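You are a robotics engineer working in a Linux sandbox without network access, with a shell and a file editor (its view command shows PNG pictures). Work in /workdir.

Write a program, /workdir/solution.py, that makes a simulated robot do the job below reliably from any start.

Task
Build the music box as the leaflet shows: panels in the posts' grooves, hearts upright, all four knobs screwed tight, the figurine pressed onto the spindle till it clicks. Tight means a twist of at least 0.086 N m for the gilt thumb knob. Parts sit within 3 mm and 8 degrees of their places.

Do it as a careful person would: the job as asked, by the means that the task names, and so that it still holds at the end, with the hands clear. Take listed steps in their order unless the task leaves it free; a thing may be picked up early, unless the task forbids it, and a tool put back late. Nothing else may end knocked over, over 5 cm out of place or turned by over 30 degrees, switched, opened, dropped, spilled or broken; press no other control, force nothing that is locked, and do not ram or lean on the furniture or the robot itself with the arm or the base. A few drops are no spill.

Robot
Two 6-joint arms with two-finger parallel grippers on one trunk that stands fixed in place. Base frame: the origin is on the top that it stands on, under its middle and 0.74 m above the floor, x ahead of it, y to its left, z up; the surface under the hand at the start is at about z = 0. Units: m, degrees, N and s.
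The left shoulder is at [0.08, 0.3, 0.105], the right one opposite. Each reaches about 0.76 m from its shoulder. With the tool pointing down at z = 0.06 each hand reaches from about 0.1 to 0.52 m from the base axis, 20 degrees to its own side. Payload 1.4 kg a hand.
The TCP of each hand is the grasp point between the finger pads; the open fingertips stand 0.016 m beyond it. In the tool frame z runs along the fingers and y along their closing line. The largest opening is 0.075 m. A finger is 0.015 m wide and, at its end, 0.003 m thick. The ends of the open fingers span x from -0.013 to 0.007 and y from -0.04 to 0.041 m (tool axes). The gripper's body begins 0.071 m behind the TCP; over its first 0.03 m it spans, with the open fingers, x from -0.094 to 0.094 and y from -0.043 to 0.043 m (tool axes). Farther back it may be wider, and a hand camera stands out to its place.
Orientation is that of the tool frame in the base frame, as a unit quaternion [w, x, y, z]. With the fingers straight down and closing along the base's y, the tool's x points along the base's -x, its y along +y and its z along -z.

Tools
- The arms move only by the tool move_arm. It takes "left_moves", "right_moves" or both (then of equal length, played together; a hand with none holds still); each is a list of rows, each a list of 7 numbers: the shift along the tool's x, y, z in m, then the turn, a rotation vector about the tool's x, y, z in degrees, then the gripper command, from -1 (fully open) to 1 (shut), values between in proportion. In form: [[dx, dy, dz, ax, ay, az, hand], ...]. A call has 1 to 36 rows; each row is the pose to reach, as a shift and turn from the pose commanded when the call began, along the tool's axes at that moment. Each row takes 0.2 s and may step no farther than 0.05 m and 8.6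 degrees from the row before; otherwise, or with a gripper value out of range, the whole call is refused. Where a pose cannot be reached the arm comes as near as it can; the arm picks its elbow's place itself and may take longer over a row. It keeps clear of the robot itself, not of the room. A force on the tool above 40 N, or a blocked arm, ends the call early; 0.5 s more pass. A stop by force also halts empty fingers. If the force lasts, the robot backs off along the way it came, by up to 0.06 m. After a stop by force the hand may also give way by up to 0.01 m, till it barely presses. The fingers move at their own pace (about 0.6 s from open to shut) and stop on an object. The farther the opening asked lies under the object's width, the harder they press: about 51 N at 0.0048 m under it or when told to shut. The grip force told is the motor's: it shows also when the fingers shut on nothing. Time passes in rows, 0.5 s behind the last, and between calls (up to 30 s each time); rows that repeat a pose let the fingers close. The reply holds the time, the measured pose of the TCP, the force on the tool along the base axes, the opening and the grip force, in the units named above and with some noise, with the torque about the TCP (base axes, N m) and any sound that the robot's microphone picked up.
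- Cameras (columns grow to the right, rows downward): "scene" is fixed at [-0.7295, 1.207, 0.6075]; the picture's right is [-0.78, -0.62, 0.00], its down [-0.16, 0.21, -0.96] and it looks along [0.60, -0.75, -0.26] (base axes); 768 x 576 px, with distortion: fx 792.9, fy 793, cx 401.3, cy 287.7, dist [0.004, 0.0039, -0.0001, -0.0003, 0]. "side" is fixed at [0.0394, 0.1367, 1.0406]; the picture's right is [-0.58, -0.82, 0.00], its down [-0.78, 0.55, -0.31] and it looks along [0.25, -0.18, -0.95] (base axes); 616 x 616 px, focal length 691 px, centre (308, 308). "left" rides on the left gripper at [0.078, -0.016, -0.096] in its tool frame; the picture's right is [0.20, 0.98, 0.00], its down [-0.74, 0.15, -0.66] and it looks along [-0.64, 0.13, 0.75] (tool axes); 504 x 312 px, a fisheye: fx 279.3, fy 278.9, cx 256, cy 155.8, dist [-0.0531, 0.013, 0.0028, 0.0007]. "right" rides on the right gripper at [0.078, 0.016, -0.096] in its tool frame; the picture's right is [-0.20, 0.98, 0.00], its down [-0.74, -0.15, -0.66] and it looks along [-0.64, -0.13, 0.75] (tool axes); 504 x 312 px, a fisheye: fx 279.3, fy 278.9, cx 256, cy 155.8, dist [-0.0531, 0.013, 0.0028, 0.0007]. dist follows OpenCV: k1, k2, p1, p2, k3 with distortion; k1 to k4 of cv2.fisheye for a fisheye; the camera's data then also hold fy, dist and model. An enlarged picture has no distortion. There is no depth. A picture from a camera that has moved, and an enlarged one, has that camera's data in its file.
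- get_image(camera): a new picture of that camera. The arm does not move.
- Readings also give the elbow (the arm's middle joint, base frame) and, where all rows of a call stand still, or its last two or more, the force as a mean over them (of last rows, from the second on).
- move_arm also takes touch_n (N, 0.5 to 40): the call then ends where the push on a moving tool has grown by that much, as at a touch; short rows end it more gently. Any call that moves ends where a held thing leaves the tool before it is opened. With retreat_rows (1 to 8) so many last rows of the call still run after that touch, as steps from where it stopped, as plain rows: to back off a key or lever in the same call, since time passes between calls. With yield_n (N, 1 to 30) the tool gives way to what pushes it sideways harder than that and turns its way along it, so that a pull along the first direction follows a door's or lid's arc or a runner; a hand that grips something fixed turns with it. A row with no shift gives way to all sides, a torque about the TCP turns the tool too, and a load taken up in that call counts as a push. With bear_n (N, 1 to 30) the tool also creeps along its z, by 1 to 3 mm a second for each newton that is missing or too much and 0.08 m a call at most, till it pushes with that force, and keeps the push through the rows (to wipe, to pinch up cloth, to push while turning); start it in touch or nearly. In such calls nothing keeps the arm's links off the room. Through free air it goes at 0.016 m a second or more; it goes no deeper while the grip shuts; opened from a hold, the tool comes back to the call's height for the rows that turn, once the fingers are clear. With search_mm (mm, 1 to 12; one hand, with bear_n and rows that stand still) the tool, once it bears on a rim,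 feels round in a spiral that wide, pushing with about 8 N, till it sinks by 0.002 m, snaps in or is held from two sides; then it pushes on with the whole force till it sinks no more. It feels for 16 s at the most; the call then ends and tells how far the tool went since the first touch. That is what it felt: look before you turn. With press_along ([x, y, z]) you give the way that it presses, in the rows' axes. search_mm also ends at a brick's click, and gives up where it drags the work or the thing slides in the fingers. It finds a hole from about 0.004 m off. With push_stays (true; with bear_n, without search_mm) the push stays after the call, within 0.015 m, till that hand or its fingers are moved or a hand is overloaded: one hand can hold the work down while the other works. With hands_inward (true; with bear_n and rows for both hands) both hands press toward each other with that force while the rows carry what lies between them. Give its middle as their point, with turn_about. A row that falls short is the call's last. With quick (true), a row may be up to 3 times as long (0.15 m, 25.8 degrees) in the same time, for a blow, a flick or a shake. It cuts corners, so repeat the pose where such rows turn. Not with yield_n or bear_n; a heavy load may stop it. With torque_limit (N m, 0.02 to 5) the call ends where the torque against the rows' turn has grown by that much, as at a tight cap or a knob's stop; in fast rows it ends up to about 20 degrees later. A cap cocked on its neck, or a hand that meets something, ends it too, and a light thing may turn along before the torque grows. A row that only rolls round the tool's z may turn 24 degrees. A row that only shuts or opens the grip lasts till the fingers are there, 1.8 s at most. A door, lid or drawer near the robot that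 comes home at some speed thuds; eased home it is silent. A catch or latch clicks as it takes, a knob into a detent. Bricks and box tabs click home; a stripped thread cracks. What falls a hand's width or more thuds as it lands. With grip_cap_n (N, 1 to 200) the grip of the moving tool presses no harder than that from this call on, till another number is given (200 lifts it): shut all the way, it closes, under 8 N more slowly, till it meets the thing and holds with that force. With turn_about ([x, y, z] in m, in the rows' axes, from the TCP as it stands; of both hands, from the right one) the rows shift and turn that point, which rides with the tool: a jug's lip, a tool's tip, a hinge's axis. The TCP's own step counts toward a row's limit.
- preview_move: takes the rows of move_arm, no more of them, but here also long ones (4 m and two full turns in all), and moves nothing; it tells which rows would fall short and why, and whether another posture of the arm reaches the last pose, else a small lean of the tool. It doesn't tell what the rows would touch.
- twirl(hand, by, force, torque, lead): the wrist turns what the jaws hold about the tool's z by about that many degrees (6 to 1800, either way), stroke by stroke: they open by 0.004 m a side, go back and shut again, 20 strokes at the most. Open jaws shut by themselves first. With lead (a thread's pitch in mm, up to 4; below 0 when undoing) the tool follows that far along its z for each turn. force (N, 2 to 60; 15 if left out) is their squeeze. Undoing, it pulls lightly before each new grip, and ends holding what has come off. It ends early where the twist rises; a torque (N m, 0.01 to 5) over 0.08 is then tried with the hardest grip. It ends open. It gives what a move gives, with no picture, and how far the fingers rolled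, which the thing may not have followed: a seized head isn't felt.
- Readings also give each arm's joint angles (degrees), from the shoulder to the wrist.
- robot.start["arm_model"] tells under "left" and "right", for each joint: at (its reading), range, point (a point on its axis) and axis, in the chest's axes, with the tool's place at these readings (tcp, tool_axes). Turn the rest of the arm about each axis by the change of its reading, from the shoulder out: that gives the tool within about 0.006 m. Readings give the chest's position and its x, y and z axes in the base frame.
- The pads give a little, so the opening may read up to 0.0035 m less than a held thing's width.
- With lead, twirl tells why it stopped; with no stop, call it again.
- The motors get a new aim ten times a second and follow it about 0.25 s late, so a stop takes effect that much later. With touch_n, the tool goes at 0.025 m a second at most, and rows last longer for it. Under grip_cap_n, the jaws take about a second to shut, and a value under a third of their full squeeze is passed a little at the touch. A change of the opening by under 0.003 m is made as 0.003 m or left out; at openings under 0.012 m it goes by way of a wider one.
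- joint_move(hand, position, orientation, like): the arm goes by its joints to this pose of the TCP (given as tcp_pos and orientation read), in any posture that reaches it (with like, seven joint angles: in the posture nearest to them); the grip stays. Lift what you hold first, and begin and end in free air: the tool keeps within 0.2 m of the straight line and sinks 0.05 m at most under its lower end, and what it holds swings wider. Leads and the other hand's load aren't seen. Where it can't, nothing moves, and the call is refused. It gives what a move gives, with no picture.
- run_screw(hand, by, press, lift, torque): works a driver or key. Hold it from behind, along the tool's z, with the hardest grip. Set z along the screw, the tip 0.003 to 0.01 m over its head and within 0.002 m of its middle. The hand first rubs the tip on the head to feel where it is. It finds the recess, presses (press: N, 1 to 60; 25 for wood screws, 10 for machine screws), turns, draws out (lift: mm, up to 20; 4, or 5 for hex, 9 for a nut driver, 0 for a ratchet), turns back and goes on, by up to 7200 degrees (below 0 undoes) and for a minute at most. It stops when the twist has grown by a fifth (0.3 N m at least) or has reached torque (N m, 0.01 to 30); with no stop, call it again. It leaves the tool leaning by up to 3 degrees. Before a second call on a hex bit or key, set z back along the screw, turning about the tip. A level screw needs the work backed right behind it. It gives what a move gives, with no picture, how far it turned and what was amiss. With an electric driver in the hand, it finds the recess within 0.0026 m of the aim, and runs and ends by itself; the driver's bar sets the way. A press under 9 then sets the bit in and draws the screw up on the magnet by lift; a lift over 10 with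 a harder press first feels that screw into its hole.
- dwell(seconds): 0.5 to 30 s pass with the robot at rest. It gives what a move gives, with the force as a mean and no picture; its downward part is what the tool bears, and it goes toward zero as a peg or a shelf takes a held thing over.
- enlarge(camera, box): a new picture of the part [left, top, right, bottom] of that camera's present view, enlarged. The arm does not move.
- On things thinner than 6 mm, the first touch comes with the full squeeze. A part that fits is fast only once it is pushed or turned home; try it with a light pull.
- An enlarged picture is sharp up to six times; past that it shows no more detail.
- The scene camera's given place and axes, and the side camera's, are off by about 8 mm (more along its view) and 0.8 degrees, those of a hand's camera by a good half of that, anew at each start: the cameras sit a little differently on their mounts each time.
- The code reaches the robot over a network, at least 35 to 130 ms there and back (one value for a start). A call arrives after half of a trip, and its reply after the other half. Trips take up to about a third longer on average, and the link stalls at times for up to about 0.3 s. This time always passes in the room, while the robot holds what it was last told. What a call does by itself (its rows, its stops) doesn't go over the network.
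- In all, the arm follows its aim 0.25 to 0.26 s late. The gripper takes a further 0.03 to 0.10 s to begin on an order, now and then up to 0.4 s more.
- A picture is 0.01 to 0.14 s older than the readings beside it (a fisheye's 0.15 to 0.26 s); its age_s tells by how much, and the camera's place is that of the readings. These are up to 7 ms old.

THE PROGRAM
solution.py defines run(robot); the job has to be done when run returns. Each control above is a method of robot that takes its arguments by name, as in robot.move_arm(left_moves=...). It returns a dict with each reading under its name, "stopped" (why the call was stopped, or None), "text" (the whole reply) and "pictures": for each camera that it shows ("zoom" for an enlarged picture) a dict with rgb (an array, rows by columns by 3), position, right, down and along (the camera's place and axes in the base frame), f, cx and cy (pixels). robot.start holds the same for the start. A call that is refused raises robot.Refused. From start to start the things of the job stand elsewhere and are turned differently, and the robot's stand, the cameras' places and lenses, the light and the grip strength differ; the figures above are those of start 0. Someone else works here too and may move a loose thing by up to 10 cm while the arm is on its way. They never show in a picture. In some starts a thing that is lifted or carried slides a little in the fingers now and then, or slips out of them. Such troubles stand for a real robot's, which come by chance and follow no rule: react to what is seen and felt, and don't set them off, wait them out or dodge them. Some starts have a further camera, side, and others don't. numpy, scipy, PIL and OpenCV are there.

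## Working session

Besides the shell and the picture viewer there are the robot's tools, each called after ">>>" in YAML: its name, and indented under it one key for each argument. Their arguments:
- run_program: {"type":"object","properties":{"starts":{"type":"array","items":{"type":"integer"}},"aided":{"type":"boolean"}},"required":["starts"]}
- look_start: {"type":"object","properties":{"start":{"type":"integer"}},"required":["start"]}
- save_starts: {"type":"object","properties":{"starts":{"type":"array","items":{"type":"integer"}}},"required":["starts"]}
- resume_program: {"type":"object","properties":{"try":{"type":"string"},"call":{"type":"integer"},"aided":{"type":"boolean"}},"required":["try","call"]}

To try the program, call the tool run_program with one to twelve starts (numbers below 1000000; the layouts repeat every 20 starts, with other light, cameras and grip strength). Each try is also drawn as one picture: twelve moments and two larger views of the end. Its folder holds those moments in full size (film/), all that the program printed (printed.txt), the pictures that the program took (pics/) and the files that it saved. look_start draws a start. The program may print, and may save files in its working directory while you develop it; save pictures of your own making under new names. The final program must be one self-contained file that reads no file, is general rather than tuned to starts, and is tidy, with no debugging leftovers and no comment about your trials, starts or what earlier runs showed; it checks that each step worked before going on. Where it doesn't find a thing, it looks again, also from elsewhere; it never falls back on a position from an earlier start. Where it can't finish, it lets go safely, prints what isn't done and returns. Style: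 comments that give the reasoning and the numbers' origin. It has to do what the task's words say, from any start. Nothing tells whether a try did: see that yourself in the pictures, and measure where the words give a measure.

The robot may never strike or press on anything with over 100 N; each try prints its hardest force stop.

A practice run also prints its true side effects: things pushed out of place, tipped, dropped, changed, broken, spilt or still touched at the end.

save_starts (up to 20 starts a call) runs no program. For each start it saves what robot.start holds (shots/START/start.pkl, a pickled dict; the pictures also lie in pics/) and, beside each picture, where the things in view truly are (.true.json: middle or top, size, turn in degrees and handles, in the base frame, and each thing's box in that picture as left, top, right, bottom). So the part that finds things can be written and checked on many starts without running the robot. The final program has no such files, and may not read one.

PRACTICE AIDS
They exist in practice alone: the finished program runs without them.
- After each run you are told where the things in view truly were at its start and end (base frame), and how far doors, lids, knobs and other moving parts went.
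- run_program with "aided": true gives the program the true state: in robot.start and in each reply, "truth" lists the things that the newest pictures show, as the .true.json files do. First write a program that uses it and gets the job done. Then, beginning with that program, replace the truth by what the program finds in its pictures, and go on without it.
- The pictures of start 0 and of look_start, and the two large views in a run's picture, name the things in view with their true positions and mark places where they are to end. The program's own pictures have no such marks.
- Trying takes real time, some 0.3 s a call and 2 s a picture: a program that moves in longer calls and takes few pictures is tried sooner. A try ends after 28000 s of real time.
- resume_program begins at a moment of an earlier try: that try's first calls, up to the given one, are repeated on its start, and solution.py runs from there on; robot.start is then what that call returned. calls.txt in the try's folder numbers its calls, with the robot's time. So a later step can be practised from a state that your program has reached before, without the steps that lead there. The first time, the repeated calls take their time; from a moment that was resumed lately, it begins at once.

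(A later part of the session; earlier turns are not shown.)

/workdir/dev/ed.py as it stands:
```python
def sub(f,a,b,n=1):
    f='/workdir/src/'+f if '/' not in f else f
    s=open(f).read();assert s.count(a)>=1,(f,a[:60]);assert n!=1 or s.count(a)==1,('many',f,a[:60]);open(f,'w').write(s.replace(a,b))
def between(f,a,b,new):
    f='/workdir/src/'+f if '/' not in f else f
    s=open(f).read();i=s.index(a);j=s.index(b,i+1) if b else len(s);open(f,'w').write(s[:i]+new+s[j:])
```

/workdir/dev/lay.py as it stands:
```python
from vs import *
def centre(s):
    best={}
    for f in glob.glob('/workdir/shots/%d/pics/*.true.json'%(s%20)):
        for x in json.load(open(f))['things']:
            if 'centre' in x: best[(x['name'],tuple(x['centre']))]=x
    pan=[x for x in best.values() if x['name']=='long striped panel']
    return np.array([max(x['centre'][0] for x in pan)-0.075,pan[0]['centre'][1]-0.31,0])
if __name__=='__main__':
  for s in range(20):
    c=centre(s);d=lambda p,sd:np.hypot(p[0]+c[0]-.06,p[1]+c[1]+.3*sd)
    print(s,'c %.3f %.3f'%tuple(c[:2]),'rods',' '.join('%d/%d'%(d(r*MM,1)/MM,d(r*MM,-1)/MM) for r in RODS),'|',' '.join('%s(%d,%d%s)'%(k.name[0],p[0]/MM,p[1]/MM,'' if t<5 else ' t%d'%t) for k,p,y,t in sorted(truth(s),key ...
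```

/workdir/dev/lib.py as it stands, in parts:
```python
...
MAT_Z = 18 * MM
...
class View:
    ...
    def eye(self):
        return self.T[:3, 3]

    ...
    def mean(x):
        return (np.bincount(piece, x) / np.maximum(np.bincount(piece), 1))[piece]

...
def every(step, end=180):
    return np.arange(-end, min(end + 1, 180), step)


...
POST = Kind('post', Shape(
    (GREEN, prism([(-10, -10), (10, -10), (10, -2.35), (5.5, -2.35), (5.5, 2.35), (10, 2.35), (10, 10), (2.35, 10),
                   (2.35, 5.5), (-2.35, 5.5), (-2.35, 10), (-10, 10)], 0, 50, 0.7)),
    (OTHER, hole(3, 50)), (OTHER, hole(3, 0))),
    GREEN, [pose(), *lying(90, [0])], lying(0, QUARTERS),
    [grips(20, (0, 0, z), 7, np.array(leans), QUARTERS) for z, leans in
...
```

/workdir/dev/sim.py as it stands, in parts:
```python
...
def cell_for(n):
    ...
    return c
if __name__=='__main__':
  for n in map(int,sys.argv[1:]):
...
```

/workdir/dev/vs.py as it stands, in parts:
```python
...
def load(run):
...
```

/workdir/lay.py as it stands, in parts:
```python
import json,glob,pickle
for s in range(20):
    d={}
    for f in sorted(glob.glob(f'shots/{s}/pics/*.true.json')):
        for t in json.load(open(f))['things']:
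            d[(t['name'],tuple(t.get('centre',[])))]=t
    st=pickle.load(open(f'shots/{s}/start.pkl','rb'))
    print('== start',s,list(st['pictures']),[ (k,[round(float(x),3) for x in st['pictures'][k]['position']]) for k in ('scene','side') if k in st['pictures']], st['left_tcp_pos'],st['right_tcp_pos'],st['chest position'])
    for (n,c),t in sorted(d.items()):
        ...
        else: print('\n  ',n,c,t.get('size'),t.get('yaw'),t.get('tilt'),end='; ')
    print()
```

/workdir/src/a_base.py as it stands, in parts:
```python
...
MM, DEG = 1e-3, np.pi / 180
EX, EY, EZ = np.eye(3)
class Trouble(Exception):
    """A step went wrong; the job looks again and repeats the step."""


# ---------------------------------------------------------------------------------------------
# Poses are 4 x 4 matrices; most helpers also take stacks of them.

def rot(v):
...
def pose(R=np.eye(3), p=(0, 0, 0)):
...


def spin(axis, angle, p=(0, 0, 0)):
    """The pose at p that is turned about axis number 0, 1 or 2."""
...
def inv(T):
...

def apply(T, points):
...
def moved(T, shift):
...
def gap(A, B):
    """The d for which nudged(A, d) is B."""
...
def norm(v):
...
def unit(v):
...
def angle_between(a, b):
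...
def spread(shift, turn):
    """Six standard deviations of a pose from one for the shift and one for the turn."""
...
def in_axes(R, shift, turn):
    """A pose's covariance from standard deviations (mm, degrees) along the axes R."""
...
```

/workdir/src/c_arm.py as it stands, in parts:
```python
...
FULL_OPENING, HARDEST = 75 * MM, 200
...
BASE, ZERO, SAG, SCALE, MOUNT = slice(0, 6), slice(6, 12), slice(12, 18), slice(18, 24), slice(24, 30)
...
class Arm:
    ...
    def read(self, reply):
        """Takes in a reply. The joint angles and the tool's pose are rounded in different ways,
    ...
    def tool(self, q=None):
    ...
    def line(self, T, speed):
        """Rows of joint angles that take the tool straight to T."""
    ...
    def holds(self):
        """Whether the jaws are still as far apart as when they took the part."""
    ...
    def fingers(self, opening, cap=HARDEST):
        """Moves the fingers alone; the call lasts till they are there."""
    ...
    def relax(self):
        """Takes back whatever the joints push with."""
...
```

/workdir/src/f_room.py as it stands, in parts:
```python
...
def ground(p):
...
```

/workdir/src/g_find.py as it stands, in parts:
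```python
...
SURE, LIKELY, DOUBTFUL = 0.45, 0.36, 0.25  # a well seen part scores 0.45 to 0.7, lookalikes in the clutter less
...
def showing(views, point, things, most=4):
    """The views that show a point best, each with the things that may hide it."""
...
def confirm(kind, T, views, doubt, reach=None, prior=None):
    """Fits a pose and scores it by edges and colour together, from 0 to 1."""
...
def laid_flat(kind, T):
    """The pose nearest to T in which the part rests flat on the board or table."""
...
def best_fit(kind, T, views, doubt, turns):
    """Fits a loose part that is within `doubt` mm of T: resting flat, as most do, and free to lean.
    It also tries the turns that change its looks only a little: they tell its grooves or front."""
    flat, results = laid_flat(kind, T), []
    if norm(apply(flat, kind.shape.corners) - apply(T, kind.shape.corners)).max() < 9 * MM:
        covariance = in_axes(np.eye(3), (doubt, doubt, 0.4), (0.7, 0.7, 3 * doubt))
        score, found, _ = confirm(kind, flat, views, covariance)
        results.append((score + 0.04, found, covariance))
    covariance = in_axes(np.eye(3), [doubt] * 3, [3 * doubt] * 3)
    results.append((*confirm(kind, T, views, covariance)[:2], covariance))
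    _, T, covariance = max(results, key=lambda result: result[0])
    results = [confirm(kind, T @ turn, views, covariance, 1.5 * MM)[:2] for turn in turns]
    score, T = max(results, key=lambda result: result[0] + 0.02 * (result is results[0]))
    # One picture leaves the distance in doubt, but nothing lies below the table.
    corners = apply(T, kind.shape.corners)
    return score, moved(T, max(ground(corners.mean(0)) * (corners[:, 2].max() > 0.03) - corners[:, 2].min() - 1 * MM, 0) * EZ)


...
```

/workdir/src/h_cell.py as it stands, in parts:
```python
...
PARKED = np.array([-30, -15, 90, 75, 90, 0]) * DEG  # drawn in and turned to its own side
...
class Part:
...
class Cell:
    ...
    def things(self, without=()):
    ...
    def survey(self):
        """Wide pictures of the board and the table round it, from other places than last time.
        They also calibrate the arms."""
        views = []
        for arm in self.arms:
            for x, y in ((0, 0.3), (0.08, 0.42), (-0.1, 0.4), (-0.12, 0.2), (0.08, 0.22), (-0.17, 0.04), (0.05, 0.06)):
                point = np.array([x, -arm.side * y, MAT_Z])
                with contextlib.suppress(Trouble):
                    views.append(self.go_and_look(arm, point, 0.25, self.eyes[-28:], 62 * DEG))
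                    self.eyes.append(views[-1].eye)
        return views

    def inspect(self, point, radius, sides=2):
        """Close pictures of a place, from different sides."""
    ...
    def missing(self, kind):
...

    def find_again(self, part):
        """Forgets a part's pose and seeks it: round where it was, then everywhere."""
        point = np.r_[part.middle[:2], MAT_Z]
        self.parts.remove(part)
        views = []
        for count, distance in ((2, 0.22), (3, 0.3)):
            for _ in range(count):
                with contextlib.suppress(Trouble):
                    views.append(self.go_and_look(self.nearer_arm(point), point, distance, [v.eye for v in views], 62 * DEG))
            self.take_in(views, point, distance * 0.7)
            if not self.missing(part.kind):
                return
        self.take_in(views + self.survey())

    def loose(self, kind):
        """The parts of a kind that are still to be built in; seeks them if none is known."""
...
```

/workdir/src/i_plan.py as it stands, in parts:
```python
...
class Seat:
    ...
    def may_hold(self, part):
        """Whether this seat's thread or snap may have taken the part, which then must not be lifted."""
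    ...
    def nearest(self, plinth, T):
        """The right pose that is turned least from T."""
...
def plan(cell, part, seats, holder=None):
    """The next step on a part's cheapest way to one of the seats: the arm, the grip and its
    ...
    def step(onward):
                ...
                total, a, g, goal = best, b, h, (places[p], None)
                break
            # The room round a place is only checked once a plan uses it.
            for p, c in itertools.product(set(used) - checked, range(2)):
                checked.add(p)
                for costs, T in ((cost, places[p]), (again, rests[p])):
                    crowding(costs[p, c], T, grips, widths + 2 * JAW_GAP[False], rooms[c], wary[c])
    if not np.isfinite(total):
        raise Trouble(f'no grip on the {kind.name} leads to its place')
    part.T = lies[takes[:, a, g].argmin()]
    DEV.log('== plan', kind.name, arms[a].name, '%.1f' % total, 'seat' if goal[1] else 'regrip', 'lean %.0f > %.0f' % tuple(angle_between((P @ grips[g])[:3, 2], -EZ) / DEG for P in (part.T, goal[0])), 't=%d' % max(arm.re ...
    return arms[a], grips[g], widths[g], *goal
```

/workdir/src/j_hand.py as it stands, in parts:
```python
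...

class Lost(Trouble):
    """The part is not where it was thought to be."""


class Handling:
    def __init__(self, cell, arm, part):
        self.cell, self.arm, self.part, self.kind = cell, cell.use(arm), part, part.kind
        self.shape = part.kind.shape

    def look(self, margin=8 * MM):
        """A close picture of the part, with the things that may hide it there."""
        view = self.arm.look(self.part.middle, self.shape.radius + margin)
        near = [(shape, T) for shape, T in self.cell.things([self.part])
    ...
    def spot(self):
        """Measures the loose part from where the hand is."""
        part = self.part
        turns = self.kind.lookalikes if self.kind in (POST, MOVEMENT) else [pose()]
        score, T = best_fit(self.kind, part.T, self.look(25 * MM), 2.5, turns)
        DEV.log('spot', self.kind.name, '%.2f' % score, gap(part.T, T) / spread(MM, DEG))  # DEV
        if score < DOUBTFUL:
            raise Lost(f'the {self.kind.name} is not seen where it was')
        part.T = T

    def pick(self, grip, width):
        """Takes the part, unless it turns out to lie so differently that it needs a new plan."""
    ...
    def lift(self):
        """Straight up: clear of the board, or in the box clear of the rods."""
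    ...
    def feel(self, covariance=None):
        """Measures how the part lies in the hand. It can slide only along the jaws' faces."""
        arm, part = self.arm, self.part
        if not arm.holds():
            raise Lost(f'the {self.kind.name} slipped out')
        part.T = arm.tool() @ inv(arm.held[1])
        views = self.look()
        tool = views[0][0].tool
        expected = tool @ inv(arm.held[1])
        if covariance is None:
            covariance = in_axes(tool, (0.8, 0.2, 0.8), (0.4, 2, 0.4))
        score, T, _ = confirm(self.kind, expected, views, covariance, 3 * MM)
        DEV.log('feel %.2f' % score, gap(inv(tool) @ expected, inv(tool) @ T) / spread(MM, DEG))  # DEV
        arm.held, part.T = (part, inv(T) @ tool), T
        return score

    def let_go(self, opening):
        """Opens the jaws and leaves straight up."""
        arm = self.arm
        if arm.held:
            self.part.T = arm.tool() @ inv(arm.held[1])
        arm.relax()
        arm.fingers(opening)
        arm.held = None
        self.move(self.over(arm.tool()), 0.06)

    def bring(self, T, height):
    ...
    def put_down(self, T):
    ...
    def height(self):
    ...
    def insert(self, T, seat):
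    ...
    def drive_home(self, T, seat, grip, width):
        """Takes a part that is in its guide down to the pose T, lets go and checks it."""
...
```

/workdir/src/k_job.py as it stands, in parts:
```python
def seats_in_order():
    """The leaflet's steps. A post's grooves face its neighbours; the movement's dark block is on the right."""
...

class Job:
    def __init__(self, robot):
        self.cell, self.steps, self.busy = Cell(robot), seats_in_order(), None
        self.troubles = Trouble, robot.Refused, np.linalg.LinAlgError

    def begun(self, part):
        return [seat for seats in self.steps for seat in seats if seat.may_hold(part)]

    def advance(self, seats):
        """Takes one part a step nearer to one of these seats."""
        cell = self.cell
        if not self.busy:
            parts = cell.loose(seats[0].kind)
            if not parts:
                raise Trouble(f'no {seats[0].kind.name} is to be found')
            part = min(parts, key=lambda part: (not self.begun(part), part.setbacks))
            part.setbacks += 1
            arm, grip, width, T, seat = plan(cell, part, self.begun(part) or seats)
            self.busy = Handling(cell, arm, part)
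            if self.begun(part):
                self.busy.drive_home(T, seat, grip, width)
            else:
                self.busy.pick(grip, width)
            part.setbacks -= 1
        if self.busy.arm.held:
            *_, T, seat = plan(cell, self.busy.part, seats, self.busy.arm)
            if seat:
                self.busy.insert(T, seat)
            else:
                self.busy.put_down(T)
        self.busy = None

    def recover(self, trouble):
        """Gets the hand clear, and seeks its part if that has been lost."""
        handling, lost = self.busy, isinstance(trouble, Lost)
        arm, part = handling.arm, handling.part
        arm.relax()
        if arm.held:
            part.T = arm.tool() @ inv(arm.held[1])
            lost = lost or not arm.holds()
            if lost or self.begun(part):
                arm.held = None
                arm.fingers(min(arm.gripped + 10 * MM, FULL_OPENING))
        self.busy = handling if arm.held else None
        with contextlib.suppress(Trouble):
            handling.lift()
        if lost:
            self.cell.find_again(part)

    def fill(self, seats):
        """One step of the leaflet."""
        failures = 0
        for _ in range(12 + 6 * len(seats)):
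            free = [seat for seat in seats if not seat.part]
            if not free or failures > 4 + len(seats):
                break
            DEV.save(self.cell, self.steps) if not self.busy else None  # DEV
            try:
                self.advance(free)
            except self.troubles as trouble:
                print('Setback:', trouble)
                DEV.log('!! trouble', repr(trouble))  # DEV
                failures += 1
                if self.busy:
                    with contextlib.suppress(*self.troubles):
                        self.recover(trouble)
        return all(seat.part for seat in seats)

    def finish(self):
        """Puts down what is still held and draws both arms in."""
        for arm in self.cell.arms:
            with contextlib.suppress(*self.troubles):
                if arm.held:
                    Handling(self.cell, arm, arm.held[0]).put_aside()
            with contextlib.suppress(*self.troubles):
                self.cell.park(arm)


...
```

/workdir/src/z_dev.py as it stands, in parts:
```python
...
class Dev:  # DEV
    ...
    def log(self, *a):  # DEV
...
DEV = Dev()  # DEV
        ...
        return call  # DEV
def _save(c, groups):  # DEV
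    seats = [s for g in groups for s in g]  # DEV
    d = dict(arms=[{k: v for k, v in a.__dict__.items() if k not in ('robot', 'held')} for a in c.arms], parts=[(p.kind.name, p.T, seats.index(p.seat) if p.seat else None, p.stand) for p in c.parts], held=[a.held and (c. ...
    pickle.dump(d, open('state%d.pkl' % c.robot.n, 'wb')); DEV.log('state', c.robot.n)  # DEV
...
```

```bash
cd /workdir; python3 - <<'E'
import sys; sys.path.insert(0,'dev')
from ed import *
sub('g_find.py',"max(ground(corners.mean(0)) * (corners[:, 2].max() > 0.03) - corners[:, 2].min() - 1 * MM, 0)","max(ground(corners).min() - corners[:, 2].min() - 1 * MM, 0)")
between('j_hand.py',"        score, T, _ = confirm(self.kind, expected, views, covariance, 3 * MM)","    def let_go",'''        score, T, _ = confirm(self.kind, expected, views, covariance, 3 * MM)
        if score < SURE:
            down = unit(tool[2, :3] * (-1, 0, -1))
            slid = [tool @ spin(1, angle, 10 * MM * EZ + slide * down) @ pose(p=-10 * MM * EZ) @ inv(arm.held[1])
                    for angle in every(15, 45) * DEG for slide in (0, 5 * MM, 10 * MM)]
            others = [confirm(self.kind, T, views, in_axes(tool, (3, 0.2, 3), (0.4, 8, 0.4)), 4 * MM)[:2] for T in slid]
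            score, T = max([(score + 0.08, T), *others], key=lambda result: result[0])
            DEV.log('wide', '%.2f' % max(s for s, _ in others))  # DEV
        change = gap(inv(tool) @ expected, inv(tool) @ T)
        DEV.log('feel %.2f' % score, change / spread(MM, DEG))  # DEV
        arm.held, part.T = (part, inv(T) @ tool), T
        if norm(change[:3]) > 5 * MM or norm(change[3:]) > 7 * DEG:
            raise Trouble(f'the {self.kind.name} has shifted in the fingers')

''')
sub('j_hand.py',"""        if score < DOUBTFUL:
            raise Lost(f'the {self.kind.name} is not seen where it was')""","""        if score < (DOUBTFUL if norm(T[:3, 3] - part.T[:3, 3]) < 2.5 * MM else LIKELY):
            raise Lost(f'the {self.kind.name} is not seen where it was')""")
between('h_cell.py',"    def find_again","        views = []\n        for count, distance",'''    def find_in(self, seat, T):
        """Looks whether a part is in a seat's guide, near the pose T, at whatever height."""
        kind, T = seat.kind, seat.nearest(self.plinth, T)
        T = T @ kind.twins[int(T[2, 2] < 0)]
        middle, entry = apply(T, kind.shape.middle[None])[0], seat.entry - T[2, 3]
        views = showing(self.inspect(middle + entry / 2 * EZ, kind.shape.radius + 0.04), middle, self.things())
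        fits = [confirm(kind, moved(T, rise * EZ) @ turn, views, in_axes(np.eye(3), (1, 1, 2), (3, 3, 8)))[:2]
                for rise in (0, 3 * MM, 6 * MM, max(entry - 10 * MM, 0), entry)
                for turn in spin(2, (every(22.5) if kind is POST else np.zeros(1)) * DEG)]
        score, T = max(fits, key=lambda result: result[0])
        DEV.log('find_in %.2f' % score, T[:3, 3] / MM)  # DEV
        if score > LIKELY:
            self.parts.append(Part(kind, T))

    def find_again(self, part, seats):
        """Forgets a part's pose and seeks it: in a seat that it was over, round where it was, then everywhere."""
        point = np.r_[part.middle[:2], MAT_Z]
        self.parts.remove(part)
        for seat in seats:
            if norm(seat.poses[0][:2, 3] - point[:2]) < 0.02:
                self.find_in(seat, part.T)
                if not self.missing(part.kind):
                    return
''')
sub('i_plan.py',"raise Trouble(f'no grip on the {kind.name} leads to its place')","raise (Trouble if holder else Lost)(f'no grip on the {kind.name} leads to its place')")
between('j_hand.py',"class Lost(Trouble):","class Handling","")
sub('a_base.py','''repeats the step."""
''','''repeats the step."""


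class Lost(Trouble):
    """A part is not, or not quite, where it was thought to be."""
''')
between('k_job.py',"class Job:","    def finish",'''class Job:
    def __init__(self, robot):
        self.cell, self.steps = Cell(robot), seats_in_order()
        self.part = self.busy = None  # the part in work, and its handling while an arm is at it
        self.troubles = Trouble, robot.Refused, np.linalg.LinAlgError

    def begun(self, part):
        return [seat for seats in self.steps for seat in seats if seat.may_hold(part)]

    def advance(self, seats):
        """Takes one part a step nearer to one of these seats."""
        cell = self.cell
        if not self.busy:
            parts = cell.loose(seats[0].kind)
            if not parts:
                raise Trouble(f'no {seats[0].kind.name} is to be found')
            self.part = part = min(parts, key=lambda part: (not self.begun(part), part.setbacks))
            part.setbacks += 1
            arm, grip, width, T, seat = plan(cell, part, self.begun(part) or seats)
            self.busy = Handling(cell, arm, part)
            if self.begun(part):
                self.busy.drive_home(T, seat, grip, width)
            else:
                self.busy.pick(grip, width)
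            part.setbacks -= 1
        if self.busy.arm.held:
            *_, T, seat = plan(cell, self.part, seats, self.busy.arm)
            if seat:
                self.busy.insert(T, seat)
            else:
                self.busy.put_down(T)
        self.busy = None

    def recover(self, trouble, seats):
        """Gets the hand clear, and seeks its part if that has been lost."""
        handling, part, lost = self.busy, self.part, isinstance(trouble, Lost)
        if handling:
            arm = handling.arm
            arm.relax()
            if arm.held:
                part.T = arm.tool() @ inv(arm.held[1])
                lost = lost or not arm.holds()
                if lost or self.begun(part):
                    arm.held = None
                    arm.fingers(min(arm.gripped + 10 * MM, FULL_OPENING))
            self.busy = handling if arm.held else None
            with contextlib.suppress(Trouble):
                handling.lift()
        if lost:
            self.cell.find_again(part, seats)

    def fill(self, seats):
        """One step of the leaflet."""
        failures = 0
        for _ in range(12 + 8 * len(seats)):
            free = [seat for seat in seats if not seat.part]
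            if not free or failures > 5 + len(seats):
                break
            DEV.save(self.cell, self.steps) if not self.busy else None  # DEV
            try:
                self.advance(free)
            except self.troubles as trouble:
                print('Setback:', trouble)
                DEV.log('!! trouble', repr(trouble))  # DEV
                failures += 1
                with contextlib.suppress(*self.troubles):
                    self.recover(trouble, free)
        return all(seat.part for seat in seats)

''')
sub('z_dev.py',"def _save(c, groups):","def _save(c, groups):")
E
python3 build.py; cat dev/both.sh; python3 - <<'E'
s=open('/workdir/dev/sim.py').read()
i=s.index("if __name__")
s=s[:i]+'''XS=pickle.load(open('/workdir/dev/xs.pkl','rb'))
if __name__=='__main__':
  for n in map(int,sys.argv[1:]):
    c=cell_for(n%20);line='%d:'%n;t=time.time();rng=np.random.default_rng(n)
    for a in c.arms:
        x=XS[rng.integers(len(XS))].copy();x[:3]+=a.x[:3];a.x=x
        if n>=100: off=rng.choice([-6,6]);a.x[0]+=4*MM*(off-a.x[ZERO][3]/DEG);a.x[9]=off*DEG
        a.link=PARKED.copy()
    for group in seats_in_order():
        for _ in group:
            free=[s for s in group if not s.part];kind=group[0].kind
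            parts=[p for p in c.parts if p.kind is kind and p.seat is None];line+=' |'+kind.name[0]
            if not parts: line+='-';continue
            part=parts[0];s=None
            for k in range(5):
                try:
                    arm,g,w,T,s=plan(c,part,free)
                    lean=lambda P:angle_between((P@g)[:3,2],-EZ)/DEG
                    line+=' %s%d>%d'%(arm.name[0].upper(),lean(part.T),lean(T))
                except Trouble: line+=' FAIL';break
                part.T=T if s else laid_flat(kind,T)
                if s: break
            s=s or free[0];part.seat=s;s.part=part;part.T=s.poses[0]
    print(line if 'A' in os.environ else line[:4]+''.join('|'+x for x in line.split('|') if 'FAIL' in x or x.count('>')>1+(x[0]=='f')),'%.0fs'%(time.time()-t),flush=True)
'''
open('/workdir/dev/sim.py','w').write(s)
E
sh dev/both.sh sim.py "100 101 102 103 104 105 106 107 108 109" "110 111 112 113 114 115 116 117 118 119"
```

```text
cd /workdir/dev; export OPENBLAS_NUM_THREADS=1
python3 $1 $2 > /tmp/a.txt 2>&1 & python3 $1 $3 > /tmp/b.txt 2>&1; wait; cat /tmp/a.txt /tmp/b.txt
100:|m L0>0 R7>7  6s
101:|f R0>0 R40>44 R15>14 7s
102:|f R0>0 R40>43 R14>14 7s
103:|m R22>22 L22>22 |f R8>14 L40>44 R15>14 7s
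104:|f R0>0 R40>44 R7>7 7s
105:|p FAIL |f R0>0 R40>44 R7>7 7s
106:|p R0>0 R39>50 R9>9  6s
107:|f R6>0 R40>43 R0>0 7s
108:|f R16>20 L40>44 R7>7 7s
109: 6s
110:|p L9>10 L39>50 R9>9  7s
111: 6s
112:|p L0>0 L9>9  6s
113:|m L7>7 R7>7  6s
114:|m R0>0 R7>7  6s
115: 6s
116:|p L40>50 L20>20 |f R0>0 R40>43 L14>14 7s
117:|p R40>50 R9>9 |f R13>20 R40>43 R7>7 8s
118: 6s
119:|m L7>7 L7>7 |p L39>39 L9>9 |f R0>0 R40>44 L7>7 8s
```

```bash
cd /workdir; ls; wc -l src/*.py; cat dev/sim.py; cat dev/both.sh
```

```text
build.py
dev
kin0.py
lay.py
mont.py
pics
runs
shots
sol_026.py
solution.py
src
start0
v
    96 src/a_base.py
   218 src/b_view.py
   375 src/c_arm.py
   166 src/d_shape.py
   143 src/e_parts.py
   105 src/f_room.py
   215 src/g_find.py
   211 src/h_cell.py
   168 src/i_plan.py
   410 src/j_hand.py
   102 src/k_job.py
    35 src/z_dev.py
  2244 total
# offline planner test on true layouts
from vs import *
from lay import centre
import time,os
class R:
    def __init__(s,n): s.start=pickle.load(open('/workdir/shots/%d/start.pkl'%n,'rb'))
def cell_for(n):
    c=Cell(R(n));c.surveyed=True;ce=centre(n)
    for a in c.arms: a.x[:3]=a.foot[:3,3]-ce;a.reply={'t':0}
    for k,p,yaw,tilt in truth(n):
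        if k is FIGURINE and n!=10: Rr=spin(2,yaw*DEG)@spin(1,tilt*DEG)
        elif tilt>5: Rr=spin(2,yaw*DEG)@spin(0,-tilt*DEG)
        else: Rr=spin(2,yaw*DEG)
        T=moved(Rr,p-apply(Rr,k.shape.middle[None])[0])
        if k is FIGURINE:
            low=apply(T,k.shape.corners);T=moved(T,(ground(low)-low[:,2]).max()*EZ)
        c.parts.append(Part(k,T))
        if k in IN_STAND: c.stands.append(T)
    return c
XS=pickle.load(open('/workdir/dev/xs.pkl','rb'))
if __name__=='__main__':
  for n in map(int,sys.argv[1:]):
    c=cell_for(n%20);line='%d:'%n;t=time.time();rng=np.random.default_rng(n)
    for a in c.arms:
        x=XS[rng.integers(len(XS))].copy();x[:3]+=a.x[:3];a.x=x
        if n>=100: off=rng.choice([-6,6]);a.x[0]+=4*MM*(off-a.x[ZERO][3]/DEG);a.x[9]=off*DEG
        a.link=PARKED.copy()
    for group in seats_in_order():
        for _ in group:
            free=[s for s in group if not s.part];kind=group[0].kind
            parts=[p for p in c.parts if p.kind is kind and p.seat is None];line+=' |'+kind.name[0]
            if not parts: line+='-';continue
            part=parts[0];s=None
            for k in range(5):
                try:
                    arm,g,w,T,s=plan(c,part,free)
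                    lean=lambda P:angle_between((P@g)[:3,2],-EZ)/DEG
                    line+=' %s%d>%d'%(arm.name[0].upper(),lean(part.T),lean(T))
                except Trouble: line+=' FAIL';break
                part.T=T if s else laid_flat(kind,T)
                if s: break
            s=s or free[0];part.seat=s;s.part=part;part.T=s.poses[0]
    print(line if 'A' in os.environ else line[:4]+''.join('|'+x for x in line.split('|') if 'FAIL' in x or x.count('>')>1+(x[0]=='f')),'%.0fs'%(time.time()-t),flush=True)
cd /workdir/dev; export OPENBLAS_NUM_THREADS=1
python3 $1 $2 > /tmp/a.txt 2>&1 & python3 $1 $3 > /tmp/b.txt 2>&1; wait; cat /tmp/a.txt /tmp/b.txt
```

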